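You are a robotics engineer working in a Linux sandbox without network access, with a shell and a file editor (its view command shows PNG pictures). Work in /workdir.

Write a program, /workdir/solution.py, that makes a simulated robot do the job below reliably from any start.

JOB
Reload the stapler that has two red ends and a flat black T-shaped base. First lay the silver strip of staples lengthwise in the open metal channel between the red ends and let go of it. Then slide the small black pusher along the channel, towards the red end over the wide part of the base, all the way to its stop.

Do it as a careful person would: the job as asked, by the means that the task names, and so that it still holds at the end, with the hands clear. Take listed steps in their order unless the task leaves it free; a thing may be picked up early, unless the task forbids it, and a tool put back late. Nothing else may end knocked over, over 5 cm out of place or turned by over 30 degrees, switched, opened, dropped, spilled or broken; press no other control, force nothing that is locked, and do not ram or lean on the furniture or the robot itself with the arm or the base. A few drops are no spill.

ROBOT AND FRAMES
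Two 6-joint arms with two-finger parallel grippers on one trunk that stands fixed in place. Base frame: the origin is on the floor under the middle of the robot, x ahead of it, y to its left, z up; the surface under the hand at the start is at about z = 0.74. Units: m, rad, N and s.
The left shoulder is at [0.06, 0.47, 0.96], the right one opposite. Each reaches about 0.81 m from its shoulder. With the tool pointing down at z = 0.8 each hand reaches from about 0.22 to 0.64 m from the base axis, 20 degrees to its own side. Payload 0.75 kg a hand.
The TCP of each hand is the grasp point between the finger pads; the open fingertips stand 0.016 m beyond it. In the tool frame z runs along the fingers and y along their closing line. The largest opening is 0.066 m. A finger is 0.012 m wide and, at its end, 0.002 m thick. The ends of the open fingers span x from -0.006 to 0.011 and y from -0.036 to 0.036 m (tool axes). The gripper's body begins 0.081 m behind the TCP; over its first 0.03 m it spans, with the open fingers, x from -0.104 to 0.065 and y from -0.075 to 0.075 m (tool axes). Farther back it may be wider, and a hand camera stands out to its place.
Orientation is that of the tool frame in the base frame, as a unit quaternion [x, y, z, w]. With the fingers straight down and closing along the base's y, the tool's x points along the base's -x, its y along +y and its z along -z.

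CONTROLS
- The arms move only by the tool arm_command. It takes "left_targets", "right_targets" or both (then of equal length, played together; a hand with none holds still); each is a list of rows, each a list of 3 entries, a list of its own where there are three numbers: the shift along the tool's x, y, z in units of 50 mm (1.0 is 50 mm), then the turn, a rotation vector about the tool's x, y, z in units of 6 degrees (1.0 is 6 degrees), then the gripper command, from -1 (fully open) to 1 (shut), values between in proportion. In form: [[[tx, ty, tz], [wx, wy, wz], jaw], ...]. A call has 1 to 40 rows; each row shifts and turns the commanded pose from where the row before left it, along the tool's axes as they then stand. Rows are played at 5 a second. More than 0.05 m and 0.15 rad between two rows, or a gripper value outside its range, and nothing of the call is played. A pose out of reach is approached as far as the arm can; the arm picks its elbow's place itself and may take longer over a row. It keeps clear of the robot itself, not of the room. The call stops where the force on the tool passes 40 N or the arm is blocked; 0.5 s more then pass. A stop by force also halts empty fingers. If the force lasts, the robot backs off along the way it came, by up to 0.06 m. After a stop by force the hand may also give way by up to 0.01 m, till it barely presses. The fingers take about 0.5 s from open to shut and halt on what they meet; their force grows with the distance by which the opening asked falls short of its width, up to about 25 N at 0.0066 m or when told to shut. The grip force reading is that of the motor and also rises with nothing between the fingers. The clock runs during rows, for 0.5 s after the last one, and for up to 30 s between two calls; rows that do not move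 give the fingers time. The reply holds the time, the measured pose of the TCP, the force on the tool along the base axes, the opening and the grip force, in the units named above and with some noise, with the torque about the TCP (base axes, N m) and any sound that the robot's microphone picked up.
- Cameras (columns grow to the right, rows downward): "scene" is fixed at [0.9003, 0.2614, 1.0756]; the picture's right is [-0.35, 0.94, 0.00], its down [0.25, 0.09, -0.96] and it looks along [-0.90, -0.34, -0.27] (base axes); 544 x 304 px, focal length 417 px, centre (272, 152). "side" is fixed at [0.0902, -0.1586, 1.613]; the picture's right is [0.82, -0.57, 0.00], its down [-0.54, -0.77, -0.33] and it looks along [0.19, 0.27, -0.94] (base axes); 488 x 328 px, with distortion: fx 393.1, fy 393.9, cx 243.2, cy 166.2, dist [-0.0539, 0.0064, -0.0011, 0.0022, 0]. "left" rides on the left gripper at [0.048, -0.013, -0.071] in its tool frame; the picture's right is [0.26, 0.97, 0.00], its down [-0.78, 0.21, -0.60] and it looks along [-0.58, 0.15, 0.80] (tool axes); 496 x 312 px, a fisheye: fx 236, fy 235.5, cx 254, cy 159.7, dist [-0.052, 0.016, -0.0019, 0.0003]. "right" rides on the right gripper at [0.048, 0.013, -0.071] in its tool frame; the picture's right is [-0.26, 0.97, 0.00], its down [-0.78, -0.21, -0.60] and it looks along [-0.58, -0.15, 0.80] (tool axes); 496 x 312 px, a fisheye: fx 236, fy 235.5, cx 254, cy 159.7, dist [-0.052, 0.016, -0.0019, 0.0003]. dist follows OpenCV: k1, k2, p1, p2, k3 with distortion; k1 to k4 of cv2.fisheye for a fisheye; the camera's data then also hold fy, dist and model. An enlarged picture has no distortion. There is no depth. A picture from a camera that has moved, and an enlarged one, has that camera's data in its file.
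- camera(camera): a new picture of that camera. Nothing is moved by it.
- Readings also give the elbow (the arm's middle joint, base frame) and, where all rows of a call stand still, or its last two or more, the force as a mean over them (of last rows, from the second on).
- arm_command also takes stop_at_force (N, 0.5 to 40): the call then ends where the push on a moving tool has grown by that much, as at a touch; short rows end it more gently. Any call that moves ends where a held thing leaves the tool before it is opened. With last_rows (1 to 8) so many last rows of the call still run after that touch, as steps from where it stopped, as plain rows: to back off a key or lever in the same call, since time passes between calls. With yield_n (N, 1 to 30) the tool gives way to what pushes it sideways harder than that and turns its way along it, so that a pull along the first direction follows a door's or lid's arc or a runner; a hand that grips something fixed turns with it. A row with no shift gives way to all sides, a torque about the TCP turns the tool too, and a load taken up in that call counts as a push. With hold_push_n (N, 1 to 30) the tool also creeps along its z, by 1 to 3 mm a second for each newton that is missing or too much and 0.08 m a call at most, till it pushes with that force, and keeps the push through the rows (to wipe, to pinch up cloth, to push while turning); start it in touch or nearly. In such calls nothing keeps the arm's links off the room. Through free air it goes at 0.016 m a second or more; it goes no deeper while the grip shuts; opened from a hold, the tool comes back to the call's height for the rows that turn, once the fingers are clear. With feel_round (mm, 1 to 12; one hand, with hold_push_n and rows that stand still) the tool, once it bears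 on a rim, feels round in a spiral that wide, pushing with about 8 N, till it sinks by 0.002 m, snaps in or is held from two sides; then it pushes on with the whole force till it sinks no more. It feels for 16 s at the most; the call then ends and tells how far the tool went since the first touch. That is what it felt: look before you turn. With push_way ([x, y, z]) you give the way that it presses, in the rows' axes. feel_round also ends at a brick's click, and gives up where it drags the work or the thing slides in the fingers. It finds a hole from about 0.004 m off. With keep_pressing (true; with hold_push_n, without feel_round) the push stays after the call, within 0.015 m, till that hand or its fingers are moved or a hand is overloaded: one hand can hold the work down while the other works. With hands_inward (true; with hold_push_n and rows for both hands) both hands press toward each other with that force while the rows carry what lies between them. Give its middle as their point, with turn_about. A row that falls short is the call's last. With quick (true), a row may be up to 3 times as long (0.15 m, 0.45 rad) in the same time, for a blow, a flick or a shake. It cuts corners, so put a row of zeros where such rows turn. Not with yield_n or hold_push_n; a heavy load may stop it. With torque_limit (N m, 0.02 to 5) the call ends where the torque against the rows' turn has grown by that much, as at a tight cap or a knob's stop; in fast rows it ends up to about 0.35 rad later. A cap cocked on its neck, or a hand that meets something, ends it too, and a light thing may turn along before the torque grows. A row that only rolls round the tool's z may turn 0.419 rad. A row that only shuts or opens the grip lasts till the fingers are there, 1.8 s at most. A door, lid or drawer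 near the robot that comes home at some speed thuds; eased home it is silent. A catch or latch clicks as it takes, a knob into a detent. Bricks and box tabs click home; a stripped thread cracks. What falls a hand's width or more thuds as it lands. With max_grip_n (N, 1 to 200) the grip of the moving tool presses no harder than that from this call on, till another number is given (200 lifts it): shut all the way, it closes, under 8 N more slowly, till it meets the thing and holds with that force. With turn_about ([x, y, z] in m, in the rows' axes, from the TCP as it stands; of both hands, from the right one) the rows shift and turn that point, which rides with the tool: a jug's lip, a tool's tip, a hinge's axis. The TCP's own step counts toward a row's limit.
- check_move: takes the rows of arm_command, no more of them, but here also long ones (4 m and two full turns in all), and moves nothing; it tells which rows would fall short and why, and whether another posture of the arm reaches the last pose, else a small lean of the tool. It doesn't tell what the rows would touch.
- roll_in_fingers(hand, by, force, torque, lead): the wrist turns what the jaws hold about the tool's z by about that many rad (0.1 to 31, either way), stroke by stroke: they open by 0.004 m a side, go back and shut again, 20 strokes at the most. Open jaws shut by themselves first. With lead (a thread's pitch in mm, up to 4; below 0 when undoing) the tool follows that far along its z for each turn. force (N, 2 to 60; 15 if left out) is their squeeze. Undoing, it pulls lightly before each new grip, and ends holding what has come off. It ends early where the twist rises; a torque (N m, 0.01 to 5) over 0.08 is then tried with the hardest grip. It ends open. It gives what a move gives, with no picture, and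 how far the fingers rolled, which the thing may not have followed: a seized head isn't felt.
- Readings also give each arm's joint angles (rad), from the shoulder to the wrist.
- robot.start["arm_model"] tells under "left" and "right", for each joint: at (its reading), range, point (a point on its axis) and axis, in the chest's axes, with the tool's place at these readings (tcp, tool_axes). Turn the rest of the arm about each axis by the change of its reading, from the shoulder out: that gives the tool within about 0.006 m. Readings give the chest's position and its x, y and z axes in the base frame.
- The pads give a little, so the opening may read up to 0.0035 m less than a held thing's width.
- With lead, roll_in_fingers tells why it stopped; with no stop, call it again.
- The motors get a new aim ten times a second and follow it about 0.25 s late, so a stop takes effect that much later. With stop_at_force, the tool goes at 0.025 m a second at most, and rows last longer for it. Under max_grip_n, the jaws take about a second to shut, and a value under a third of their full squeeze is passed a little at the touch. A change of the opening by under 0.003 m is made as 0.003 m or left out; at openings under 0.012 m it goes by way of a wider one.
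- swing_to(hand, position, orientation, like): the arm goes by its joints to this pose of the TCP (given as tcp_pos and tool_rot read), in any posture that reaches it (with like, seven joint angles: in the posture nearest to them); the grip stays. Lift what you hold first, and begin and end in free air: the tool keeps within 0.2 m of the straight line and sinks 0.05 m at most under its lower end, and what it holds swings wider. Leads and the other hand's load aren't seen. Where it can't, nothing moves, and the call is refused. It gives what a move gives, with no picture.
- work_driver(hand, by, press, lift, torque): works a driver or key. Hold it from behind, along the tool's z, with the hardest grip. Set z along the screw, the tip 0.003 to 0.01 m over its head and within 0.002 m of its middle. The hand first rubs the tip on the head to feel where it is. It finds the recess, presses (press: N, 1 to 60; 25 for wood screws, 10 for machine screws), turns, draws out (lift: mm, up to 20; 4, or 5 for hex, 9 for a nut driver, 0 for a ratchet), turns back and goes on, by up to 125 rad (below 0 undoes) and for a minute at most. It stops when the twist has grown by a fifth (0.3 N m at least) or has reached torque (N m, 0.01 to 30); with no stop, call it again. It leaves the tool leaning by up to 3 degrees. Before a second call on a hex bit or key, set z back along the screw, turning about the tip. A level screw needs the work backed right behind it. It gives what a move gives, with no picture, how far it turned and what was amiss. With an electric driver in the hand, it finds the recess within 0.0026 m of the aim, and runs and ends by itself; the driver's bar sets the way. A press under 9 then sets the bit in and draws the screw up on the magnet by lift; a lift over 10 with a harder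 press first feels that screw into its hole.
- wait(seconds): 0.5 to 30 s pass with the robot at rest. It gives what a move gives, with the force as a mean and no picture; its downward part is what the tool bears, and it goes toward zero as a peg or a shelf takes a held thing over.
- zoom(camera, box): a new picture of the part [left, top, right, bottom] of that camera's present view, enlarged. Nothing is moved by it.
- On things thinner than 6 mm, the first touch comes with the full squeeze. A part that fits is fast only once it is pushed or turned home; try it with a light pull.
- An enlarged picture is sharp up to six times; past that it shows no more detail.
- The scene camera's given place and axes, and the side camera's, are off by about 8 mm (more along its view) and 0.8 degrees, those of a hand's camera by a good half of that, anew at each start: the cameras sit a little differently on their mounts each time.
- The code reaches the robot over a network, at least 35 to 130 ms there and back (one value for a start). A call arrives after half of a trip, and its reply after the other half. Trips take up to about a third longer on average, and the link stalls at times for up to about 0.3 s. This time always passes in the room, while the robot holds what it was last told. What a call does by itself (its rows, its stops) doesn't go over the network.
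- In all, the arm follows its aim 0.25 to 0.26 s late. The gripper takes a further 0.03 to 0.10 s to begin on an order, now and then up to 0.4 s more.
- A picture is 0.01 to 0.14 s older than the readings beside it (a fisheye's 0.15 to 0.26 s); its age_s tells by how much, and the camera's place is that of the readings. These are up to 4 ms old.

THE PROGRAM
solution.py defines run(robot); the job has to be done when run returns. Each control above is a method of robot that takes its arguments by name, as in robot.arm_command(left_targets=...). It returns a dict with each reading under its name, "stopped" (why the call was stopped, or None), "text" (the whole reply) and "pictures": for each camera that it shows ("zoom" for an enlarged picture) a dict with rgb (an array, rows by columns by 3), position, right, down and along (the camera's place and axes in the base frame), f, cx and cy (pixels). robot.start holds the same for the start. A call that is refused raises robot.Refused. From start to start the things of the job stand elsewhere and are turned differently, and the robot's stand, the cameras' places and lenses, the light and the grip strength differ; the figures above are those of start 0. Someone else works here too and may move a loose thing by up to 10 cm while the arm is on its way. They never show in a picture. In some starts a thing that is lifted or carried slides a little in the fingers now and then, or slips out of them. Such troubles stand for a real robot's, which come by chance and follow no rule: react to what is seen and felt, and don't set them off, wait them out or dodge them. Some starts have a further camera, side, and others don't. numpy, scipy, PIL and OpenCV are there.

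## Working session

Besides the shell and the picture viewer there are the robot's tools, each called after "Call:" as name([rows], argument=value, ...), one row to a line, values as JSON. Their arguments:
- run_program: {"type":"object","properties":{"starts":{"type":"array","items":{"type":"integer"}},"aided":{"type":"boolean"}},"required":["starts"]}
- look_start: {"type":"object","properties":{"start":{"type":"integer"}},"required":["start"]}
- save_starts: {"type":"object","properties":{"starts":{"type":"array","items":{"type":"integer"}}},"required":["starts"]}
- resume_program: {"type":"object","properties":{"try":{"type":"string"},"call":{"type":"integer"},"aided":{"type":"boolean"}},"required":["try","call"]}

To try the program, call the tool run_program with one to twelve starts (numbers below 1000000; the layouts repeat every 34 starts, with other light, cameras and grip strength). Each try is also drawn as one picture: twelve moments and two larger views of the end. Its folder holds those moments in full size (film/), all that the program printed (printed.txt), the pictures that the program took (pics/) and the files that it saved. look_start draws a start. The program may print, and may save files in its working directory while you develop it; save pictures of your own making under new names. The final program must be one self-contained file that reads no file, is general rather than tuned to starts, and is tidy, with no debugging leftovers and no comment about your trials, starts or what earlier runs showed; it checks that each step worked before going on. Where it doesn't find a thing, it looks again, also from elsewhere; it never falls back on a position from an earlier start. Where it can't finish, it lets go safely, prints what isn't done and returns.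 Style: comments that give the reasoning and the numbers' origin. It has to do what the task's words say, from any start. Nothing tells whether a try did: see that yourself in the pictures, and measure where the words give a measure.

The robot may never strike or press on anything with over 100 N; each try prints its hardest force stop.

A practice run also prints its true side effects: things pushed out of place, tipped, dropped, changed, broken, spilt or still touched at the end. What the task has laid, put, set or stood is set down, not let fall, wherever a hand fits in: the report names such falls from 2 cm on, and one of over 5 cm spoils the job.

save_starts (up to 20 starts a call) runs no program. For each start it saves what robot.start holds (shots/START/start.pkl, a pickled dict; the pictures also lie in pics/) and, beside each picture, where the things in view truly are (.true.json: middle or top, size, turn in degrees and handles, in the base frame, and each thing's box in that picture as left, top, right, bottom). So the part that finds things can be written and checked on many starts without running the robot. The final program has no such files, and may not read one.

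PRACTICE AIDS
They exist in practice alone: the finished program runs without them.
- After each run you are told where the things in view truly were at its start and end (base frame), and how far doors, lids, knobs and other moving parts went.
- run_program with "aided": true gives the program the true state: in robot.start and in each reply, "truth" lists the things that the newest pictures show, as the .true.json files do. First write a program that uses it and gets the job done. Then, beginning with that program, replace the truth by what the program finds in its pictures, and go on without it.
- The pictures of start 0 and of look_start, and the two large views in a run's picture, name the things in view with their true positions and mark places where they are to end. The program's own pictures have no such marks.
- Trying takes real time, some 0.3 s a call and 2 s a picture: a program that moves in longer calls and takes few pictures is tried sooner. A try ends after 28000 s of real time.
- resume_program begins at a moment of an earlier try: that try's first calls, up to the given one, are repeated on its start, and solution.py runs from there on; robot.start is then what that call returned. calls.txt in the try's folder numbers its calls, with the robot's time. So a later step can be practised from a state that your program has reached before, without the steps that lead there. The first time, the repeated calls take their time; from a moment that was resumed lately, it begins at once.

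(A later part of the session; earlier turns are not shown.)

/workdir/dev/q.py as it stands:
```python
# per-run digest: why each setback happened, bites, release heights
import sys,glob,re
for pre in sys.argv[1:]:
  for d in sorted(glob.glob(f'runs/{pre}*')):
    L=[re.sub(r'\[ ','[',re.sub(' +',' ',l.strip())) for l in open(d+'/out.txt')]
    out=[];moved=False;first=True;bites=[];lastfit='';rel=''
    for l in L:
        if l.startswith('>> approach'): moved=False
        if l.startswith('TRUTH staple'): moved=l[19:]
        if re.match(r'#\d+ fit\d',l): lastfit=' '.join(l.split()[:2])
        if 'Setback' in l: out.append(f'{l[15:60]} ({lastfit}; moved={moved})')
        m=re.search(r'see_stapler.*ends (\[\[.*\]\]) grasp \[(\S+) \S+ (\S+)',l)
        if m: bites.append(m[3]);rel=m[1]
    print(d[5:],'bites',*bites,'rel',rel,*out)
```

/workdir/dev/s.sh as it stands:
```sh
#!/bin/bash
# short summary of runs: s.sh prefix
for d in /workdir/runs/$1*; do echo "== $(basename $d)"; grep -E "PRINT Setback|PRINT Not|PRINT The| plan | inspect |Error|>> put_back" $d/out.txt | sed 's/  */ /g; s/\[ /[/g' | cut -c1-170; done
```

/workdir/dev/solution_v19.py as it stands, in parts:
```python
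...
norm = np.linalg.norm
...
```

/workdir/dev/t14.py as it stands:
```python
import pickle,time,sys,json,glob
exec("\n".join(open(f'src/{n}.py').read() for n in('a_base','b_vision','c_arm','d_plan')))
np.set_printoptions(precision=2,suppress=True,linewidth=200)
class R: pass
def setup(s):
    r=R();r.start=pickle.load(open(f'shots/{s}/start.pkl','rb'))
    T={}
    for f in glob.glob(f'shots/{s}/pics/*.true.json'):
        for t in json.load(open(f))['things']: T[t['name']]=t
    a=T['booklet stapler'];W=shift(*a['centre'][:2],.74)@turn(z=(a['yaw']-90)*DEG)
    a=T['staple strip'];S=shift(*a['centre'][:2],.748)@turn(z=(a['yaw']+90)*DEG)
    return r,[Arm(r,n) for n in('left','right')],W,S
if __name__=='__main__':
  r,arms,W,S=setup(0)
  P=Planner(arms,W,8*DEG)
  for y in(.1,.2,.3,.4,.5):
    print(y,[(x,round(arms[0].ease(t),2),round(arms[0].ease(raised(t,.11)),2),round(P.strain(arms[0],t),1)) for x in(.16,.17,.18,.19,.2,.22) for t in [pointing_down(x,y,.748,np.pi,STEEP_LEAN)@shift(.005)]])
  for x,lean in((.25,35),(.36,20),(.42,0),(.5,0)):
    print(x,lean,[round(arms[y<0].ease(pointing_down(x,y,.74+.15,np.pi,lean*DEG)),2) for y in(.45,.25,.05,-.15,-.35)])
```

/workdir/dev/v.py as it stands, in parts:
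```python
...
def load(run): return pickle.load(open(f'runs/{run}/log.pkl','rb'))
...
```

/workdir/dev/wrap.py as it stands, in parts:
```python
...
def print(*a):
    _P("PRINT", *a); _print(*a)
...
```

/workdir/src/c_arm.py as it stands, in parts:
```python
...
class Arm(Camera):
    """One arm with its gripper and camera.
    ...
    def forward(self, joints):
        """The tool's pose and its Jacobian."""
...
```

Call:
run_program(starts=[83,92,100,117,126,134], aided=true)

```text
start 83: the program ran to its end; ended at 175 s after 100 calls; force stops 0; side effects: none; picture: runs/022_start83/film.png
truly, at the start (base frame, m): staple strip middle [0.541, 0.251, 0.744], turned -155.0 degrees; booklet stapler staple channel top [0.396, -0.085, 0.776], turned 135.0 degrees; booklet stapler staple pusher middle [0.346, -0.134, 0.793], slid to 0.0 (shut 0.0, open 0.046); rubber stamp middle [0.375, -0.332, 0.753], turned -135.0 degrees; rubber stamp middle [0.283, -0.339, 0.753], turned -129.0 degrees; booklet stapler arm middle [0.446, -0.035, 0.785], turned to -0.0 degrees (shut 0.0, open 5.0); booklet stapler middle [0.417, -0.064, 0.765], turned 135.0 degrees; gift tag middle [0.526, -0.37, 0.741], turned -130.0 degrees; open ink pad middle [0.424, -0.453, 0.747], turned -135.0 degrees; gift tag middle [0.589, -0.306, 0.741], turned -139.0 degrees; envelope middle [0.191, -0.46, 0.741], turned -133.0 degrees; eyelet press lever middle [0.708, -0.453, 0.941], turned to -0.0 degrees (shut 0.0, open 46.0); ink cube middle [0.679, -0.085, 0.755], turned -145.0 degrees; card scrap middle [0.346, -0.559, 0.741], turned -150.0 degrees
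truly, at the end (base frame, m): staple strip middle [0.418, -0.062, 0.78], turned 135.0 degrees; booklet stapler staple channel top [0.396, -0.085, 0.776], turned 135.0 degrees; booklet stapler staple pusher middle [0.379, -0.102, 0.793], slid to 0.046 (shut 0.0, open 0.046); open ink pad middle [0.424, -0.453, 0.747], turned -135.0 degrees; rubber stamp middle [0.283, -0.339, 0.753], turned -129.0 degrees; rubber stamp middle [0.375, -0.332, 0.753], turned -135.0 degrees; card scrap middle [0.346, -0.559, 0.741], turned -150.0 degrees; envelope middle [0.191, -0.46, 0.741], turned -133.0 degrees; gift tag middle [0.526, -0.37, 0.741], turned -130.0 degrees; corner rounder lever middle [0.558, -0.646, 0.912], turned to -0.0 degrees (shut 0.0, open 46.0); wax seal stamp middle [0.318, -0.7, 0.782], turned -135.0 degrees; corner rounder ram middle [0.571, -0.655, 0.822], slid to -0.0 (shut 0.0, open 0.024); wax spoon middle [0.437, -0.719, 0.796], turned -135.0 degrees; corner rounder middle [0.566, -0.594, 0.8], turned -127.0 degrees; gift tag middle [0.589, -0.306, 0.741], turned -139.0 degrees; eyelet press lever middle [0.708, -0.453, 0.941], turned to -0.0 degrees (shut 0.0, open 46.0)
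truly, parts that move: booklet stapler staple pusher slides from 0 (shut) to 46 (open) mm: 0 at the start, 0 to 46 on the way, 46 at the end; booklet stapler arm turns from 0 (shut) to 5 (open) degrees: -0 at the start, -0 to -0 on the way, -0 at the end; eyelet press lever turns from 0 (shut) to 46 (open) degrees: -0 at the start, -0 to -0 on the way, -0 at the end; corner rounder lever turns from 0 (shut) to 46 (open) degrees: -0 at the start, -0 to -0 on the way, -0 at the end; corner rounder ram slides from 0 (shut) to 24 (open) mm: -0 at the start, -0 to -0 on the way, -0 at the end; dies drawer slides from 0 (shut) to 304 (open) mm: 0 at the start, 0 to 0 on the way, 0 at the end; stamp platform lid turns from 0 (shut) to 168 (open) degrees: -0.8 at the start, -0.8 to -0.8 on the way, -0.8 at the end
Done: the strip lies in the channel and the pusher is at its stop.

start 92: the program ran to its end; ended at 169 s after 97 calls; force stops 1, the hardest at 40 N; side effects: none; picture: runs/022_start92/film.png
truly, at the start (base frame, m): staple strip middle [0.588, 0.258, 0.744], turned -142.0 degrees; booklet stapler staple channel top [0.396, -0.085, 0.776], turned 135.0 degrees; booklet stapler staple pusher middle [0.346, -0.134, 0.793], slid to 0.0 (shut 0.0, open 0.046); booklet stapler arm middle [0.446, -0.035, 0.785], turned to -0.0 degrees (shut 0.0, open 5.0); booklet stapler middle [0.417, -0.064, 0.765], turned 135.0 degrees; rubber stamp middle [0.375, -0.332, 0.753], turned -135.0 degrees; rubber stamp middle [0.283, -0.339, 0.753], turned -129.0 degrees; gift tag middle [0.526, -0.37, 0.741], turned -130.0 degrees; gift tag middle [0.589, -0.306, 0.741], turned -139.0 degrees; open ink pad middle [0.424, -0.453, 0.747], turned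 -135.0 degrees; card blank middle [0.721, 0.071, 0.741], turned -136.0 degrees; envelope middle [0.191, -0.46, 0.741], turned -133.0 degrees; ink cube middle [0.679, -0.085, 0.755], turned -145.0 degrees
truly, at the end (base frame, m): staple strip middle [0.419, -0.062, 0.78], turned -45.0 degrees; booklet stapler staple channel top [0.396, -0.085, 0.776], turned 135.0 degrees; booklet stapler staple pusher middle [0.379, -0.102, 0.793], slid to 0.046 (shut 0.0, open 0.046); open ink pad middle [0.424, -0.453, 0.747], turned -135.0 degrees; rubber stamp middle [0.283, -0.339, 0.753], turned -129.0 degrees; rubber stamp middle [0.375, -0.332, 0.753], turned -135.0 degrees; card scrap middle [0.346, -0.559, 0.741], turned -150.0 degrees; envelope middle [0.191, -0.46, 0.741], turned -133.0 degrees; gift tag middle [0.526, -0.37, 0.741], turned -130.0 degrees; wax seal stamp middle [0.318, -0.7, 0.782], turned -135.0 degrees; corner rounder lever middle [0.558, -0.646, 0.912], turned to -0.0 degrees (shut 0.0, open 46.0); wax spoon middle [0.437, -0.719, 0.796], turned -135.0 degrees; corner rounder middle [0.566, -0.594, 0.8], turned -127.0 degrees; gift tag middle [0.589, -0.306, 0.741], turned -139.0 degrees; powdered card middle [0.071, -0.594, 0.741], turned -137.0 degrees; eyelet press lever middle [0.708, -0.453, 0.941], turned to -0.0 degrees (shut 0.0, open 46.0)
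truly, parts that move: booklet stapler staple pusher slides from 0 (shut) to 46 (open) mm: 0 at the start, 0 to 46 on the way, 46 at the end; booklet stapler arm turns from 0 (shut) to 5 (open) degrees: -0 at the start, -0 to 0.4 on the way, -0 at the end; eyelet press lever turns from 0 (shut) to 46 (open) degrees: -0 at the start, -0 to -0 on the way, -0 at the end; stamp platform lid turns from 0 (shut) to 168 (open) degrees: -0.8 at the start, -0.8 to -0.8 on the way, -0.8 at the end; heat gun power switch turns from 0 (shut) to 40 (open) degrees: -0 at the start, -0 to -0 on the way, -0 at the end; corner rounder lever turns from 0 (shut) to 46 (open) degrees: -0 at the start, -0 to -0 on the way, -0 at the end
Setback: the right arm stopped: stopped in row 4 (right hand): the force on the tool passed its limit at 40 N (the readings are from after the stop); the commanded pose is now the measured one
Done: the strip lies in the channel and the pusher is at its stop.

start 100: the program ran to its end; ended at 196 s after 122 calls; force stops 0; side effects: none; picture: runs/022_start100/film.png
truly, at the start (base frame, m): staple strip middle [0.489, 0.216, 0.744], turned 16.0 degrees; booklet stapler staple channel top [0.396, -0.085, 0.776], turned 135.0 degrees; booklet stapler staple pusher middle [0.346, -0.134, 0.793], slid to 0.0 (shut 0.0, open 0.046); booklet stapler arm middle [0.446, -0.035, 0.785], turned to -0.0 degrees (shut 0.0, open 5.0); rubber stamp middle [0.375, -0.332, 0.753], turned -135.0 degrees; booklet stapler middle [0.417, -0.064, 0.765], turned 135.0 degrees; rubber stamp middle [0.283, -0.339, 0.753], turned -129.0 degrees; gift tag middle [0.526, -0.37, 0.741], turned -130.0 degrees; gift tag middle [0.589, -0.306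, 0.741], turned -139.0 degrees; open ink pad middle [0.424, -0.453, 0.747], turned -135.0 degrees; ink cube middle [0.679, -0.085, 0.755], turned -145.0 degrees; eyelet press lever middle [0.708, -0.453, 0.941], turned to -0.0 degrees (shut 0.0, open 46.0); envelope middle [0.191, -0.46, 0.741], turned -133.0 degrees; stamp platform lid middle [0.772, -0.221, 0.762], turned to -0.8 degrees (shut 0.0, open 168.0); card scrap middle [0.346, -0.559, 0.741], turned -150.0 degrees; stamp platform middle [0.778, -0.226, 0.753], turned -135.0 degrees
truly, at the end (base frame, m): staple strip middle [0.421, -0.062, 0.78], turned 135.0 degrees; booklet stapler staple channel top [0.397, -0.083, 0.776], turned 135.0 degrees; booklet stapler staple pusher middle [0.38, -0.1, 0.793], slid to 0.046 (shut 0.0, open 0.046); open ink pad middle [0.424, -0.453, 0.747], turned -135.0 degrees; rubber stamp middle [0.283, -0.339, 0.753], turned -129.0 degrees; rubber stamp middle [0.375, -0.332, 0.753], turned -135.0 degrees; card scrap middle [0.346, -0.559, 0.741], turned -150.0 degrees; envelope middle [0.191, -0.46, 0.741], turned -133.0 degrees; gift tag middle [0.526, -0.37, 0.741], turned -130.0 degrees; corner rounder lever middle [0.558, -0.646, 0.912], turned to -0.0 degrees (shut 0.0, open 46.0); wax seal stamp middle [0.318, -0.7, 0.782], turned -135.0 degrees; corner rounder ram middle [0.571, -0.655, 0.822], slid to -0.0 (shut 0.0, open 0.024); wax spoon middle [0.437, -0.719, 0.796], turned -135.0 degrees; corner rounder middle [0.566, -0.594, 0.8], turned -127.0 degrees; gift tag middle [0.589, -0.306, 0.741], turned -139.0 degrees; eyelet press lever middle [0.708, -0.453, 0.941], turned to -0.0 degrees (shut 0.0, open 46.0)
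truly, parts that move: booklet stapler staple pusher slides from 0 (shut) to 46 (open) mm: 0 at the start, 0 to 46 on the way, 46 at the end; booklet stapler arm turns from 0 (shut) to 5 (open) degrees: -0 at the start, -0 to -0 on the way, -0 at the end; eyelet press lever turns from 0 (shut) to 46 (open) degrees: -0 at the start, -0 to -0 on the way, -0 at the end; stamp platform lid turns from 0 (shut) to 168 (open) degrees: -0.8 at the start, -0.8 to -0.8 on the way, -0.8 at the end; corner rounder lever turns from 0 (shut) to 46 (open) degrees: -0 at the start, -0 to -0 on the way, -0 at the end; corner rounder ram slides from 0 (shut) to 24 (open) mm: -0 at the start, -0 to -0 on the way, -0 at the end
Setback: the strip is not where it was
Done: the strip lies in the channel and the pusher is at its stop.

start 117: the program ran to its end; ended at 183 s after 98 calls; force stops 0; side effects: none; picture: runs/022_start117/film.png
truly, at the start (base frame, m): staple strip middle [0.541, 0.251, 0.744], turned -155.0 degrees; booklet stapler staple channel top [0.396, -0.085, 0.776], turned 135.0 degrees; booklet stapler staple pusher middle [0.346, -0.134, 0.793], slid to 0.0 (shut 0.0, open 0.046); booklet stapler arm middle [0.446, -0.035, 0.785], turned to -0.0 degrees (shut 0.0, open 5.0); booklet stapler middle [0.417, -0.064, 0.765], turned 135.0 degrees; rubber stamp middle [0.375, -0.332, 0.753], turned -135.0 degrees; rubber stamp middle [0.283, -0.339, 0.753], turned -129.0 degrees; gift tag middle [0.526, -0.37, 0.741], turned -130.0 degrees; gift tag middle [0.589, -0.306, 0.741], turned -139.0 degrees; open ink pad middle [0.424, -0.453, 0.747], turned -135.0 degrees; envelope middle [0.191, -0.46, 0.741], turned -133.0 degrees;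 ink cube middle [0.679, -0.085, 0.755], turned -145.0 degrees; eyelet press lever middle [0.708, -0.453, 0.941], turned to -0.0 degrees (shut 0.0, open 46.0); card blank middle [0.721, 0.071, 0.741], turned -136.0 degrees
truly, at the end (base frame, m): staple strip middle [0.417, -0.06, 0.78], turned 135.0 degrees; booklet stapler staple channel top [0.396, -0.085, 0.776], turned 135.0 degrees; booklet stapler staple pusher middle [0.379, -0.102, 0.793], slid to 0.046 (shut 0.0, open 0.046); open ink pad middle [0.424, -0.453, 0.747], turned -135.0 degrees; rubber stamp middle [0.283, -0.339, 0.753], turned -129.0 degrees; rubber stamp middle [0.375, -0.332, 0.753], turned -135.0 degrees; card scrap middle [0.346, -0.559, 0.741], turned -150.0 degrees; envelope middle [0.191, -0.46, 0.741], turned -133.0 degrees; gift tag middle [0.526, -0.37, 0.741], turned -130.0 degrees; corner rounder lever middle [0.558, -0.646, 0.912], turned to -0.0 degrees (shut 0.0, open 46.0); wax seal stamp middle [0.318, -0.7, 0.782], turned -135.0 degrees; corner rounder ram middle [0.571, -0.655, 0.822], slid to -0.0 (shut 0.0, open 0.024); wax spoon middle [0.437, -0.719, 0.796], turned -135.0 degrees; corner rounder middle [0.566, -0.594, 0.8], turned -127.0 degrees; gift tag middle [0.589, -0.306, 0.741], turned -139.0 degrees; eyelet press lever middle [0.708, -0.453, 0.941], turned to -0.0 degrees (shut 0.0, open 46.0)
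truly, parts that move: booklet stapler staple pusher slides from 0 (shut) to 46 (open) mm: 0 at the start, 0 to 46 on the way, 46 at the end; booklet stapler arm turns from 0 (shut) to 5 (open) degrees: -0 at the start, -0 to -0 on the way, -0 at the end; eyelet press lever turns from 0 (shut) to 46 (open) degrees: -0 at the start, -0 to -0 on the way, -0 at the end; corner rounder ram slides from 0 (shut) to 24 (open) mm: -0 at the start, -0 to -0 on the way, -0 at the end; stamp platform lid turns from 0 (shut) to 168 (open) degrees: -0.8 at the start, -0.8 to -0.8 on the way, -0.8 at the end; heat gun power switch turns from 0 (shut) to 40 (open) degrees: -0 at the start, -0 to -0 on the way, -0 at the end; corner rounder lever turns from 0 (shut) to 46 (open) degrees: -0 at the start, -0 to -0 on the way, -0 at the end
Setback: the strip is not where it was
Done: the strip lies in the channel and the pusher is at its stop.

start 126: the program ran to its end; ended at 165 s after 92 calls; force stops 0; side effects: none; picture: runs/022_start126/film.png
truly, at the start (base frame, m): staple strip middle [0.588, 0.258, 0.744], turned -142.0 degrees; booklet stapler staple channel top [0.396, -0.085, 0.776], turned 135.0 degrees; booklet stapler staple pusher middle [0.346, -0.134, 0.793], slid to 0.0 (shut 0.0, open 0.046); rubber stamp middle [0.375, -0.332, 0.753], turned -135.0 degrees; booklet stapler arm middle [0.446, -0.035, 0.785], turned to -0.0 degrees (shut 0.0, open 5.0); rubber stamp middle [0.283, -0.339, 0.753], turned -129.0 degrees; booklet stapler middle [0.417, -0.064, 0.765], turned 135.0 degrees; gift tag middle [0.526, -0.37, 0.741], turned -130.0 degrees; gift tag middle [0.589, -0.306, 0.741], turned -139.0 degrees; open ink pad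 middle [0.424, -0.453, 0.747], turned -135.0 degrees; ink cube middle [0.679, -0.085, 0.755], turned -145.0 degrees; eyelet press lever middle [0.708, -0.453, 0.941], turned to -0.0 degrees (shut 0.0, open 46.0); envelope middle [0.191, -0.46, 0.741], turned -133.0 degrees; card scrap middle [0.346, -0.559, 0.741], turned -150.0 degrees; stamp platform lid middle [0.772, -0.221, 0.762], turned to -0.8 degrees (shut 0.0, open 168.0); stamp platform middle [0.778, -0.226, 0.753], turned -135.0 degrees
truly, at the end (base frame, m): staple strip middle [0.418, -0.062, 0.78], turned -45.0 degrees; booklet stapler staple channel top [0.396, -0.085, 0.776], turned 135.0 degrees; booklet stapler staple pusher middle [0.379, -0.102, 0.793], slid to 0.046 (shut 0.0, open 0.046); open ink pad middle [0.424, -0.453, 0.747], turned -135.0 degrees; rubber stamp middle [0.283, -0.339, 0.753], turned -129.0 degrees; rubber stamp middle [0.375, -0.332, 0.753], turned -135.0 degrees; card scrap middle [0.346, -0.559, 0.741], turned -150.0 degrees; envelope middle [0.191, -0.46, 0.741], turned -133.0 degrees; gift tag middle [0.526, -0.37, 0.741], turned -130.0 degrees; corner rounder lever middle [0.558, -0.646, 0.912], turned to -0.0 degrees (shut 0.0, open 46.0); wax seal stamp middle [0.318, -0.7, 0.782], turned -135.0 degrees; corner rounder ram middle [0.571, -0.655, 0.822], slid to -0.0 (shut 0.0, open 0.024); wax spoon middle [0.437, -0.719, 0.796], turned -135.0 degrees; corner rounder middle [0.566, -0.594, 0.8], turned -127.0 degrees; gift tag middle [0.589, -0.306, 0.741], turned -139.0 degrees; powdered card middle [0.071, -0.594, 0.741], turned -137.0 degrees
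truly, parts that move: booklet stapler staple pusher slides from 0 (shut) to 46 (open) mm: 0 at the start, 0 to 46 on the way, 46 at the end; booklet stapler arm turns from 0 (shut) to 5 (open) degrees: -0 at the start, -0 to 0.2 on the way, -0 at the end; eyelet press lever turns from 0 (shut) to 46 (open) degrees: -0 at the start, -0 to -0 on the way, -0 at the end; stamp platform lid turns from 0 (shut) to 168 (open) degrees: -0.8 at the start, -0.8 to -0.8 on the way, -0.8 at the end; corner rounder lever turns from 0 (shut) to 46 (open) degrees: -0 at the start, -0 to -0 on the way, -0 at the end; corner rounder ram slides from 0 (shut) to 24 (open) mm: -0 at the start, -0 to -0 on the way, -0 at the end; dies drawer slides from 0 (shut) to 304 (open) mm: 0 at the start, 0 to 0 on the way, 0 at the end; folders drawer slides from 0 (shut) to 304 (open) mm: 0 at the start, 0 to 0 on the way, 0 at the end
Done: the strip lies in the channel and the pusher is at its stop.

start 134: the program ran to its end; ended at 169 s after 96 calls; force stops 0; side effects: none; picture: runs/022_start134/film.png
truly, at the start (base frame, m): staple strip middle [0.489, 0.216, 0.744], turned 16.0 degrees; booklet stapler staple channel top [0.396, -0.085, 0.776], turned 135.0 degrees; booklet stapler staple pusher middle [0.346, -0.134, 0.793], slid to 0.0 (shut 0.0, open 0.046); rubber stamp middle [0.375, -0.332, 0.753], turned -135.0 degrees; rubber stamp middle [0.283, -0.339, 0.753], turned -129.0 degrees; booklet stapler arm middle [0.446, -0.035, 0.785], turned to -0.0 degrees (shut 0.0, open 5.0); booklet stapler middle [0.417, -0.064, 0.765], turned 135.0 degrees; gift tag middle [0.526, -0.37, 0.741], turned -130.0 degrees; open ink pad middle [0.424, -0.453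, 0.747], turned -135.0 degrees; gift tag middle [0.589, -0.306, 0.741], turned -139.0 degrees; envelope middle [0.191, -0.46, 0.741], turned -133.0 degrees; eyelet press lever middle [0.708, -0.453, 0.941], turned to -0.0 degrees (shut 0.0, open 46.0); ink cube middle [0.679, -0.085, 0.755], turned -145.0 degrees
truly, at the end (base frame, m): staple strip middle [0.419, -0.062, 0.78], turned -45.0 degrees; booklet stapler staple channel top [0.396, -0.085, 0.776], turned 135.0 degrees; booklet stapler staple pusher middle [0.379, -0.101, 0.793], slid to 0.046 (shut 0.0, open 0.046); open ink pad middle [0.424, -0.453, 0.747], turned -135.0 degrees; rubber stamp middle [0.283, -0.339, 0.753], turned -129.0 degrees; rubber stamp middle [0.375, -0.332, 0.753], turned -135.0 degrees; card scrap middle [0.346, -0.559, 0.741], turned -150.0 degrees; envelope middle [0.191, -0.46, 0.741], turned -133.0 degrees; gift tag middle [0.526, -0.37, 0.741], turned -130.0 degrees; corner rounder lever middle [0.558, -0.646, 0.912], turned to -0.0 degrees (shut 0.0, open 46.0); wax seal stamp middle [0.318, -0.7, 0.782], turned -135.0 degrees; corner rounder ram middle [0.571, -0.655, 0.822], slid to -0.0 (shut 0.0, open 0.024); wax spoon middle [0.437, -0.719, 0.796], turned -135.0 degrees; corner rounder middle [0.566, -0.594, 0.8], turned -127.0 degrees; gift tag middle [0.589, -0.306, 0.741], turned -139.0 degrees; powdered card middle [0.071, -0.594, 0.741], turned -137.0 degrees
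truly, parts that move: booklet stapler staple pusher slides from 0 (shut) to 46 (open) mm: 0 at the start, 0 to 46 on the way, 46 at the end; booklet stapler arm turns from 0 (shut) to 5 (open) degrees: -0 at the start, -0 to -0 on the way, -0 at the end; eyelet press lever turns from 0 (shut) to 46 (open) degrees: -0 at the start, -0 to -0 on the way, -0 at the end; corner rounder ram slides from 0 (shut) to 24 (open) mm: -0 at the start, -0 to -0 on the way, -0 at the end; stamp platform lid turns from 0 (shut) to 168 (open) degrees: -0.8 at the start, -0.8 to -0.8 on the way, -0.8 at the end; corner rounder lever turns from 0 (shut) to 46 (open) degrees: -0 at the start, -0 to -0 on the way, -0 at the end
Done: the strip lies in the channel and the pusher is at its stop.
```

```bash
cd /workdir && dev/s.sh 022; python3 dev/q.py 022; grep -n "Setback" runs/022_start92/out.txt; n=$(grep -n "Setback" runs/022_start92/out.txt | head -1 | cut -d: -f1); sed -n "$((n-45)),$((n+25))p" runs/022_start92/out.txt | sed 's/  */ /g; s/\[ /[/g' | cut -c1-210
```

```text
== 022_start100
 plan left 0.64 strip [489.2 225.3 748. 0. 0. -74.4] grasp [0. 0. -6.1 -0. 8. -0. ] target [25. 85. 20. 0. 0. 90.] cpu 7.6
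PRINT Setback: the strip is not where it was
 plan left 0.78 strip [543.2 218.4 750.1 0. 0. 105.7] grasp [0. 0. -6.1 -0. 8. -0. ] target [25. 85. 20. 0. 0. 90.] cpu 7.5
 plan right 2.45 strip [372.1 11.2 762.4 0.1 -0.3 134.2] grasp [0. 0.1 -5.6 -8.1 -7.9 1.1] target [-20. 0. 54.8 0. 0. 180. ] cpu 1.2
 inspect right travel 0.00025 loaded True ends [[-71.4 -1.7 36.6] [28.6 -1.6 36.1]] cpu 0.9
 inspect right travel 0.04625 loaded True ends [[-42.8 -2. 36.2] [57.2 -2.2 36.8]] cpu 0.9
== 022_start117
 plan left 0.38 strip [527. 272.5 752.6 0. 0. -65. ] grasp [0. 0. -6.8 -0. 0. 0. ] target [25. 85. 20. 0. 0. 90.] cpu 7.9
PRINT Setback: the strip is not where it was
 plan left 0.55 strip [500.8 202.9 752.8 0. 0. -65.8] grasp [0. 0. -6.8 -0. 0. 0. ] target [25. 85. 20. 0. 0. 90.] cpu 7.2
 plan right 2.72 strip [376. 19.1 764.7 -0.3 -0. 133.8] grasp [0. 0.1 -5.6 -8.1 -7.9 1.1] target [-20. 0. 54.8 0. 0. 180. ] cpu 1.5
 inspect right travel -0.0005 loaded True ends [[-73.1 2.4 36.2] [26.8 -0.9 35.7]] cpu 0.9
 inspect right travel 0.045 loaded True ends [[-42.7 2.2 34.9] [57.3 1.9 35.3]] cpu 1.0
== 022_start126
 plan left 1.0 strip [588.7 253.9 750.9 0. 0. 129.4] grasp [0. 0. -5.4 -0. 16. -0. ] target [25. 85. 20. 0. 0. 90.] cpu 8.1
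 plan right 3.03 strip [377.7 20. 760.2 -0.3 -0.6 135.1] grasp [0. 0.1 -5.6 -8.1 -7.9 1.1] target [-20. 0. 54.8 0. 0. 180. ] cpu 1.7
 inspect right travel 0.00075 loaded True ends [[-71.9 0. 36.5] [28.1 0.5 36.1]] cpu 0.9
 inspect right travel 0.0455 loaded True ends [[-43.6 0.1 35.7] [56.4 -0.1 35.9]] cpu 1.0
== 022_start134
 plan left 0.64 strip [476. 214.3 763.1 0. 0. -74.9] grasp [0. 0. -6.1 -0. 8. -0. ] target [25. 85. 20. 0. 0. 90.] cpu 7.8
 plan right 2.45 strip [371.5 9.1 762.8 0.4 0.2 133.8] grasp [0. 0.1 -5.6 -8.1 -7.9 1.1] target [-20. 0. 54.8 0. 0. 180. ] cpu 1.3
 inspect right travel 0.0 loaded True ends [[-75.6 -1.3 36.3] [24.4 -0.4 36.3]] cpu 1.0
 inspect right travel 0.0455 loaded True ends [[-45.1 -0.8 38.3] [54.9 -0.9 37.3]] cpu 1.0
== 022_start83
 plan left 0.66 strip [526.7 259. 752.1 0. 0. -64.7] grasp [0. 0. -6.1 -0. 8. -0. ] target [25. 85. 20. 0. 0. 90.] cpu 7.8
 plan right 2.81 strip [374.7 19.6 764.7 -0.1 -0.1 134.6] grasp [0. 0.1 -5.6 -8.1 -7.9 1.1] target [-20. 0. 54.8 0. 0. 180. ] cpu 1.5
 inspect right travel 0.0 loaded True ends [[-71.2 0.6 36.2] [28.8 1.5 35.3]] cpu 0.9
 inspect right travel 0.0455 loaded True ends [[-47.6 0.6 35.8] [52.4 0.6 35.8]] cpu 1.0
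== 022_start92
 plan left 0.76 strip [576.1 254.6 751.5 0. 0. 128.6] grasp [0. 0. -6.1 -0. 8. -0. ] target [25. 85. 20. 0. 0. 90.] cpu 7.8
 plan right 2.85 strip [376. 21.4 760.3 -1.6 0.1 136.5] grasp [0. 0.1 -5.6 -8.1 -7.9 1.1] target [-20. 0. 54.8 0. 0. 180. ] cpu 1.6
PRINT Setback: the right arm stopped: stopped in row 4 (right hand): the force on the tool passed its limit at 40 N (the readings are from after the stop); the commanded 
 inspect right travel -0.00025 loaded True ends [[-72.8 -0.3 36.7] [27.2 -0.4 36.3]] cpu 0.9
 inspect right travel 0.04475 loaded True ends [[-45. -0.3 36.8] [55. -0.2 36.3]] cpu 0.9
022_start100 bites -5.7 -5.7 -8.5 -8.7 -8.5 -8.5 rel [[29.3 -0.6 50.3] [-70.7 -0.7 50.1]] the strip is not where it was (#20 fit14; moved=[0.543, 0.218, 0.744] 15.0)
022_start117 bites -7.5 -7.4 -5.9 -6. -6. -5.9 rel [[29.6 0.8 47.9] [-70.4 0.7 47.4]] the strip is not where it was (#13 fit5; moved=[0.516, 0.182, 0.744] -155.0)
022_start126 bites -6.6 -6.7 -6.6 -6.5 -6.7 -6.5 rel [[29.1 0.1 47.1] [-70.9 -0.3 47.7]]
022_start134 bites -6.7 -6.6 -7.4 -7.4 -7.4 -7.4 rel [[30.2 -0.4 48.7] [-69.8 -0.4 48.8]]
022_start83 bites -6.4 -6.4 -6.4 -6.5 -6.3 -6.4 -6.3 -6.4 rel [[31. 2. 48.3] [-68.9 0.6 48.3]]
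022_start92 bites -7.4 -7.5 -4.7 -4.7 -4.7 -4.7 rel [[29.3 -0.9 45. ] [-70.7 -0.2 45.5]] the right arm stopped: stopped in row 4 (righ (#52 fit18; moved=[0.375, -0.007, 0.826] -45.0)
101:PRINT Setback: the right arm stopped: stopped in row 4 (right hand): the force on the tool passed its limit at 40 N (the readings are from after the stop); the commanded pose is now the measured one
 TRUTH staple strip [0.373, 0.015, 0.756] -135.0
#32 t=61.3 left move [0.3 -1.3 -22.7 1.1 -1.5 2.9] miss [-0.2 0.7 -1.3] w 0.011 F [-3.9, 7.2, 7.3]
#33 fit13 fit_strip [-0.1 -1.6 -0.1 -1.6 0.3 2. ] 
>> let_go left
 open_to 0.016 0.016 cpu 0.0
#35 t=66.0 left move [0. 0. 127.1 0. 0. 0. ] miss [-0.5 -1.6 -3.2] w 0.016 F [-1.6, 2.7, -8.7]
 open_to 0.066 0.0661 cpu 0.0
>> approach
 plan right 2.85 strip [376. 21.4 760.3 -1.6 0.1 136.5] grasp [0. 0.1 -5.6 -8.1 -7.9 1.1] target [-20. 0. 54.8 0. 0. 180. ] cpu 1.6
#37 t=76.3 left move [-45.8 432.3 61.3 4.1 6.1 45.6] miss [0.4 -2.9 5.2] w 0.0661 F [13.9, -2.8, 1.1]
#38 t=83.6 right move [47. 469.6 -75.1 11.3 3.7 -42.6] miss [1.4 -1.2 -4.6] w 0.0661 F [-15.9, -23.0, -2.3]
#39 fit14 fit_strip [5.6 0.7 8. -0.7 2.1 -0.8] 
>> pick 
 open_to 0.024 0.0241 cpu 0.0
#41 t=88.7 right move [-2.8 3.6 -55.2 -1.5 -1. -2.4] miss [0.3 -0.7 -0.7] w 0.0241 F [3.7, 2.5, 5.5]
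#42 fit15 fit_strip [1. 1.5 0.3 -0.7 -0. 0.5] 
 see_strip tips [-1.7 -1.6 43.3 -7.2 -7.9 0.7] skew [0.5 2.5 1.8] cpu 0.1
#43 t=91.4 right move [-2.5 -0.1 -35. 0.7 -0.6 0.3] miss [0. -0.5 -1. ] w 0.0241 F [5.0, 4.9, 3.6]
#44 fit16 fit_strip [0.7 0.9 -0.3 -0.7 -0.1 0.3] 
 see_strip tips [-1. -0.6 7.6 -7.2 -7.7 0.4] skew [-0.1 2.9 1.5] cpu 0.1
#45 t=93.3 right move [-1.2 0.2 -13.3 0.8 -0.4 0.6] miss [0.9 0.4 1.2] w 0.0241 F [4.3, 6.1, 4.7]
 TRUTH staple strip [0.372, 0.015, 0.754] -135.0
 TRUTH booklet stapler [0.417, -0.063, 0.766] 135.0
#46 t=94.6 right move [-0.9 -0.4 -1.2 0.2 -0. 0.3] miss [0. 0.6 -1.3] w 0.0239 F [14.4, 18.4, 0.6]
 TRUTH staple strip [0.373, 0.015, 0.756] -135.0
 TRUTH booklet stapler [0.417, -0.064, 0.765] 135.0
#47 t=95.8 right move [-0. -0.6 1.3 -0.3 0.3 -0. ] miss [-1.1 -0.5 0.5] w 0.0241 F [-12.6, -20.7, 3.0]
#48 fit17 fit_strip [0.1 -0.2 0.6 -0.1 -0.2 0.1] 
 see_strip tips [0.4 1.4 -5.8 -7.7 -7.8 1.1] skew [-0.3 2.9 1.4] cpu 0.1
 TRUTH staple strip [0.371, 0.014, 0.757] -135.0
 open_to 0 0.0112 cpu 0.0
 TRUTH staple strip [0.37, 0.011, 0.791] -134.0
#50 t=100.4 right move [0. 0. 45. 0. 0. 0.] miss [-1.2 -2.9 -11. ] w 0.0112 F [-2.4, -4.4, -9.2]
 TRUTH staple strip [0.369, 0.013, 0.797] -135.0
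#51 t=102.0 right move [1.2 2.9 11. 1.2 -0.5 -0.2] miss [-1.5 -0.8 -4.4] w 0.0112 F [15.8, 23.6, -4.6]
 TRUTH staple strip [0.369, 0.013, 0.798] -135.0
#52 fit18 fit_strip [-0.1 0.1 0.7 -3.6 0. -0. ] 
>> place right 
>> carry right 
 TRUTH staple strip [0.374, 0.001, 0.798] -46.0
#53 t=108.4 right move [4.8 -15.2 -0. -3.1 -0.1 88.2] miss [0.4 2. 0. ] w 0.011 F [-21.9, -30.6, 0.8]
 TRUTH staple strip [0.373, -0.001, 0.825] -46.0
#54 t=110.3 right move [0. 0. 34.5 0. 0. 0. ] miss [-0.7 -1.6 -7.3] w 0.011 F [-3.7, -4.2, -8.6]
 TRUTH staple strip [0.375, -0.007, 0.826] -45.0
#55 t=111.7 right move [30.9 -79.7 7. 0.2 0.1 0.3] miss [-28.7 73.3 -6.3] w 0.011 F [-20.7, -30.2, -1.3]
PRINT Setback: the right arm stopped: stopped in row 4 (right hand): the force on the tool passed its limit at 40 N (the readings are from after the stop); the commanded pose is now the measured one
>> recover
>> let_go left
#57 fit19 fit_stapler [-2.8 4.2 0.6 0.6 -0.6 -3. ] 
 find_stapler [407.6 -65.2 740. 0. 0. 44.7] cpu 0.6
>> place right 
>> carry right 
 TRUTH staple strip [0.378, -0.028, 0.818] -45.0
#58 t=114.0 right move [5.2 -21.7 -0.5 0.6 -0.2 -0.2] miss [-2.4 0.4 -6.6] w 0.011 F [21.1, 29.2, -2.9]
 TRUTH staple strip [0.378, -0.028, 0.828] -46.0
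#59 t=115.4 right move [0. 0. 13.3 0. 0. 0. ] miss [0. -0.3 -3.5] w 0.011 F [-2.8, -3.0, -9.0]
 TRUTH staple strip [0.391, -0.083, 0.83] -46.0
#60 t=117.3 right move [16.4 -58.5 3.5 0.2 -0.2 -0.1] miss [-2. 3.2 -1.4] w 0.011 F [17.9, 21.1, -2.3]
 TRUTH staple strip [0.392, -0.083, 0.83] -46.0
#62 fit20 fit_strip [0.1 0.1 -1.5 -2.3 -0. -0.1] 
#61 fit21 fit_stapler [12.6 -1.5 -1.2 -1. -0.5 1.4] 
 see_stapler tips [-31.3 4.8 90. ] skew [0.1 4. 0. ] ends [[19. 3.3 86.3] [-80.9 5.9 87.1]] grasp [0.4 -0.3 -4.7 -1.7 -7.9 0.4] cpu 0.6
 TRUTH staple strip [0.401, -0.076, 0.817] -45.0
#63 t=119.9 right move [10.9 4.5 -16.3 -2. -2.6 1.5] miss [-1.4 3.3 3.4] w 0.011 F [-16.6, -20.2, 0.4]
 TRUTH staple strip [0.404, -0.08, 0.814] -45.0
#64 t=121.2 right move [1.4 -3.3 -3.4 -0.7 0.2 0.1] miss [1.7 -0.9 0.7] w 0.011 F [-18.0, -19.5, -0.1]
 TRUTH staple strip [0.404, -0.079, 0.814] -45.0
#66 fit22 fit_strip [-0. -0.1 -0. -0.7 0. 0.1] 
#65 fit23 fit_stapler [0.4 0.8 0.9 0.1 -0.3 0.1] 
 see_stapler tips [-19.9 -2.1 73.6] skew [-0.2 4.1 -0.1] ends [[30.5 -2.1 70.3] [-69.5 -2.4 70.3]] grasp [0.4 -0.2 -4.7 -1. -7.9 0.2] cpu 0.5
 TRUTH staple strip [0.4, -0.079, 0.798] -45.0
```

```bash
cd /workdir && cat > dev/t24.py <<'E'
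import glob,pickle,numpy as np
R=[]
for d in sorted(glob.glob('runs/01[0-8]*')+glob.glob('runs/022*')):
    try: st,L,F=pickle.load(open(d+'/log.pkl','rb'))
    except Exception as e: continue
    for n,k,r in L:
        if n=='arm_command':
            s='left' if 'left_targets' in k else 'right'
            R.append((r[s+'_joint angles'][3],np.linalg.norm(r[s+'_contact_force']),d[5:],s))
a=np.array([x[:2] for x in R]);print(len(a), st['arm_model']['right']['range'])
pickle.dump(R,open('dev/force.pkl','wb'))
e=[0,.2,.25,.3,.35,.4,.45,.5,.55,.6,.7,.8,1,1.5,3]
for lo,hi in zip(e,e[1:]):
    m=(a[:,0]>=lo)&(a[:,0]<hi)
    if m.any(): print(lo,hi,m.sum(),np.percentile(a[m,1],[50,90,100]).round(1),sorted({x[2] for x,k in zip(R,m) if k})[:8] if lo<.5 else '')
E
python3 dev/t24.py; grep -n "ON_BASE" -A2 dev/solution_v19.py | head -8; cat dev/t15.py
```

```text
3299 [[-3.05433, 3.05433], [-1.81514, 1.22173], [0.0, 0.0], [0.03491, 3.10669], [-3.05433, 3.05433], [-1.8326, 2.19911], [-3.05433, 3.05433]]
0.45 0.5 2 [24.7 30.1 31.4] ['017_start8']
0.5 0.55 1 [10.3 10.3 10.3] 
0.55 0.6 5 [10.4 37.2 37.6] 
0.6 0.7 25 [12.9 35.6 37.1] 
0.7 0.8 42 [20.8 33.2 35.7] 
0.8 1 383 [14.5 30.7 36.1] 
1 1.5 802 [12.5 24.5 30.9] 
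1.5 3 2039 [11.4 16.6 33.7] 
900:ON_BASE = [shift(x * MM, y * MM, BASE_Z + STRIP_HEIGHT) for x in (55, 90) for y in (-85, -60, 60, 85)]
901-# What the hand has to keep off.  It may come down to the channel's rim, so that is set lower.
902-OBSTACLES = [REAR_END, FRONT_END, TAB, CHANNEL.moved(shift(z=-4 * MM))]
--
1026:        for spot in ON_BASE:
1027-            first = self.transfer([grasp for grasp in grasps if grasp.cost < least], spot)
1028-            if first.cost < least:
__name__='x';exec(open('dev/t14.py').read())
def p6(T): return None if T is None else (np.r_[T[:3,3]/MM,Rotation.from_matrix(T[:3,:3]).as_euler('xyz')/DEG]).round().astype(int).tolist()
def show(tag,W,S,arms):
    t=time.process_time()
    try: p=Planner(arms,W,[]).plan(S)
    except Setback as e: return f'{tag} none {time.process_time()-t:.1f}'
    return f'{tag} {p.arm.name} {p.cost:.1f} g {p6(p.grasp@TIP@turn(x=np.pi))} t {p6(p.target)} {"DRAG" if p.hold is None else ""} {time.process_time()-t:.1f}s'
def job(a):
    r,arms,W,S=setup(a[0])
    if len(a)>1: S=shift(a[1],a[2],a[4])@turn(z=a[3]*DEG)
    return show(np.round(a,2),W,S,arms)
import multiprocessing as mp,os
A=[(s,) for s in (0,15,24,32)]+[(32,.417+.7071*(x-y),-.064+.7071*(x+y),135+h,.76) for x,y,h in((.025,.085,0),(.035,.09,4),(.025,.015,5),(.025,-.005,0),(.07,.03,-5),(.075,.01,0),(.1,.06,5),(.11,.085,0))]
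job.__module__='__main__'
with mp.Pool(os.cpu_count()) as p: print('\n'.join(p.map(job,A)))
```

```bash
cd /workdir && cat dev/t14.py | head -30; cat > dev/t25.py <<'E'
import glob,pickle,numpy as np,types
__name__='x'
for n in("a_base","b_vision","c_arm","d_plan","e_job"): exec(open(f"src/{n}.py").read())
out=[]
for d in sorted(glob.glob('runs/01[0-8]*')+glob.glob('runs/022*')):
    try: st,L,F=pickle.load(open(d+'/log.pkl','rb'))
    except Exception as e: continue
    if 'arm_model' not in st: continue
    rb=types.SimpleNamespace(start=st)
    for s in('left','right'):
        try: a=Arm(rb,s)
        except Exception: continue
        T=[];fm=0
        for n,k,r in L:
            if n=='arm_command' and s+'_targets' in k:
                q=np.array(r[s+'_joint angles'])[a.used]
                T.append(a.forward(q)[1].T@np.r_[r[s+'_contact_force'],r[s+'_torque']]);fm=max(fm,np.linalg.norm(r[s+'_contact_force']))
        if len(T)>12:
            T=np.array(T);out.append((d[5:],s,np.percentile(T[:,1],[8,92]).round(1),np.percentile(T[:,2],[8,92]).round(1),round(fm)))
out.sort(key=lambda x:np.ptp(x[2])+2*np.ptp(x[3]))
print(len(out))
for o in out[::8]+out[-14:]: print(*o)
E
python3 dev/t25.py
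```

```text
import pickle,time,sys,json,glob
exec("\n".join(open(f'src/{n}.py').read() for n in('a_base','b_vision','c_arm','d_plan')))
np.set_printoptions(precision=2,suppress=True,linewidth=200)
class R: pass
def setup(s):
    r=R();r.start=pickle.load(open(f'shots/{s}/start.pkl','rb'))
    T={}
    for f in glob.glob(f'shots/{s}/pics/*.true.json'):
        for t in json.load(open(f))['things']: T[t['name']]=t
    a=T['booklet stapler'];W=shift(*a['centre'][:2],.74)@turn(z=(a['yaw']-90)*DEG)
    a=T['staple strip'];S=shift(*a['centre'][:2],.748)@turn(z=(a['yaw']+90)*DEG)
    return r,[Arm(r,n) for n in('left','right')],W,S
if __name__=='__main__':
  r,arms,W,S=setup(0)
  P=Planner(arms,W,8*DEG)
  for y in(.1,.2,.3,.4,.5):
    print(y,[(x,round(arms[0].ease(t),2),round(arms[0].ease(raised(t,.11)),2),round(P.strain(arms[0],t),1)) for x in(.16,.17,.18,.19,.2,.22) for t in [pointing_down(x,y,.748,np.pi,STEEP_LEAN)@shift(.005)]])
  for x,lean in((.25,35),(.36,20),(.42,0),(.5,0)):
    print(x,lean,[round(arms[y<0].ease(pointing_down(x,y,.74+.15,np.pi,lean*DEG)),2) for y in(.45,.25,.05,-.15,-.35)])
114
010_start21 right [-0.7  1.5] [-3.9  4. ] 15
015_start39 left [-2.2  2.8] [-3.5  4.6] 27
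010_start17 right [-0.3  3.2] [-4.   5.3] 17
018_start54 right [-2.1  3.3] [-3.7  5. ] 17
016_start10 left [-1.8  4.8] [-4.3  4.2] 24
015_start40 right [-0.2  4.2] [-4.3  5.6] 19
016_start3 right [-2.7  3.5] [-4.2  5.1] 21
010_start17 left [-2.3  4.5] [-4.7  4.6] 24
017_start8 right [-2.6  3.3] [-4.7  5.4] 23
015_start45 left [-2.3  4.2] [-4.9  5.2] 25
018_start53 left [-2.8  5.4] [-4.8  4.8] 30
022_start83 left [-2.8  3.9] [-4.6  6.3] 27
018_start52 left [-3.4  3.6] [-4.4  7. ] 30
018_start47 left [-1.9  4.7] [-6.8  5.4] 34
011_start30 left [-3.   4.9] [-7.   7.3] 36
011_start33 left [-2.6  4.4] [-5.4  6.3] 26
022_start83 right [-3.6  4.4] [-6.6  4.7] 31
016_start8 left [-1.9  4.4] [-6.3  5.9] 37
011_start22 left [-3.4  4.3] [-5.7  5.9] 29
018_start47 left [-1.9  4.7] [-6.8  5.4] 34
013_start12 left [-6.   3.1] [-6.2  4.8] 34
022_start92 left [-3.1  4.9] [-5.1  6.8] 27
016_start2 right [-3.3  4.1] [-6.3  6. ] 29
011_start25 left [-2.7  4.4] [-6.1  6.4] 33
022_start134 right [-3.8  5. ] [-4.9  6.9] 29
022_start100 right [-3.8  4.7] [-5.4  7. ] 35
014_start9 left [-2.3  4.5] [-6.6  6.9] 33
011_start30 left [-3.   4.9] [-7.   7.3] 36
022_start92 right [-3.5  4.9] [-7.1  7.4] 38
```

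```bash
cd /workdir && cat > dev/t26.py <<'E'
import sys,glob,pickle,numpy as np
for p in sys.argv[1:]:
  for d in sorted(glob.glob('runs/'+p)):
    st,L,F=pickle.load(open(d+'/log.pkl','rb'))
    o=[]
    for i,(n,k,r) in enumerate(L):
        if n=='arm_command':
            s='left' if 'left_targets' in k else 'right'
            q=r[s+'_joint angles']
            if q[3]<1.0: o.append(f"#{i+1}{s[0]} {q[1]:.2f}/{q[3]:.2f}:{np.linalg.norm(r[s+'_contact_force']):.0f}")
    print(d[5:],*o)
E
python3 dev/t26.py 022_start92 022_start100 016_start8 011_start30 018_start47
```

```text
022_start92 #53r 1.10/0.58:38 #54r 1.08/0.52:10 #55r 1.06/0.57:37 #58r 0.95/0.81:36 #59r 0.94/0.79:10 #74r 0.76/0.95:10 #75r 0.75/0.95:23
022_start100 #80r 1.09/0.63:35 #81r 1.06/0.56:8 #98r 0.79/0.91:10 #99r 0.79/0.91:8
016_start8 #24l 0.92/0.87:28 #27l 1.03/0.68:29 #28l 1.03/0.68:11 #29l 1.04/0.68:22 #30l 1.03/0.68:7 #31l 1.03/0.68:22 #32l 1.03/0.69:37 #33l 1.03/0.69:37 #34l 1.03/0.69:36 #35l 1.00/0.58:8 #36l 1.00/0.56:10
011_start30 #26l 1.00/0.75:35 #29l 1.00/0.80:36 #30l 0.99/0.81:36 #31l 0.99/0.80:10 #34l 1.01/0.82:10 #35l 1.01/0.82:30 #36l 1.00/0.84:36 #37l 1.00/0.84:31 #38l 1.00/0.83:30 #41l 1.01/0.81:33 #44l 1.02/0.82:5 #47l 1.02/0.82:1 #48l 0.93/0.69:11 #49l 0.93/0.68:9
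018_start47 #24l 0.97/0.77:33 #27l 0.95/0.90:34 #28l 0.95/0.90:16 #29l 0.94/0.91:33 #30l 0.93/0.92:17 #31l 0.93/0.92:9 #34l 0.95/0.93:9 #35l 0.95/0.92:4 #36l 0.95/0.92:13 #37l 0.95/0.92:16 #38l 0.95/0.93:31 #41l 0.97/0.93:11 #42l 0.97/0.91:8 #43l 0.96/0.93:31 #46l 0.96/0.93:29 #47l 0.87/0.80:9 #48l 0.87/0.80:5
```

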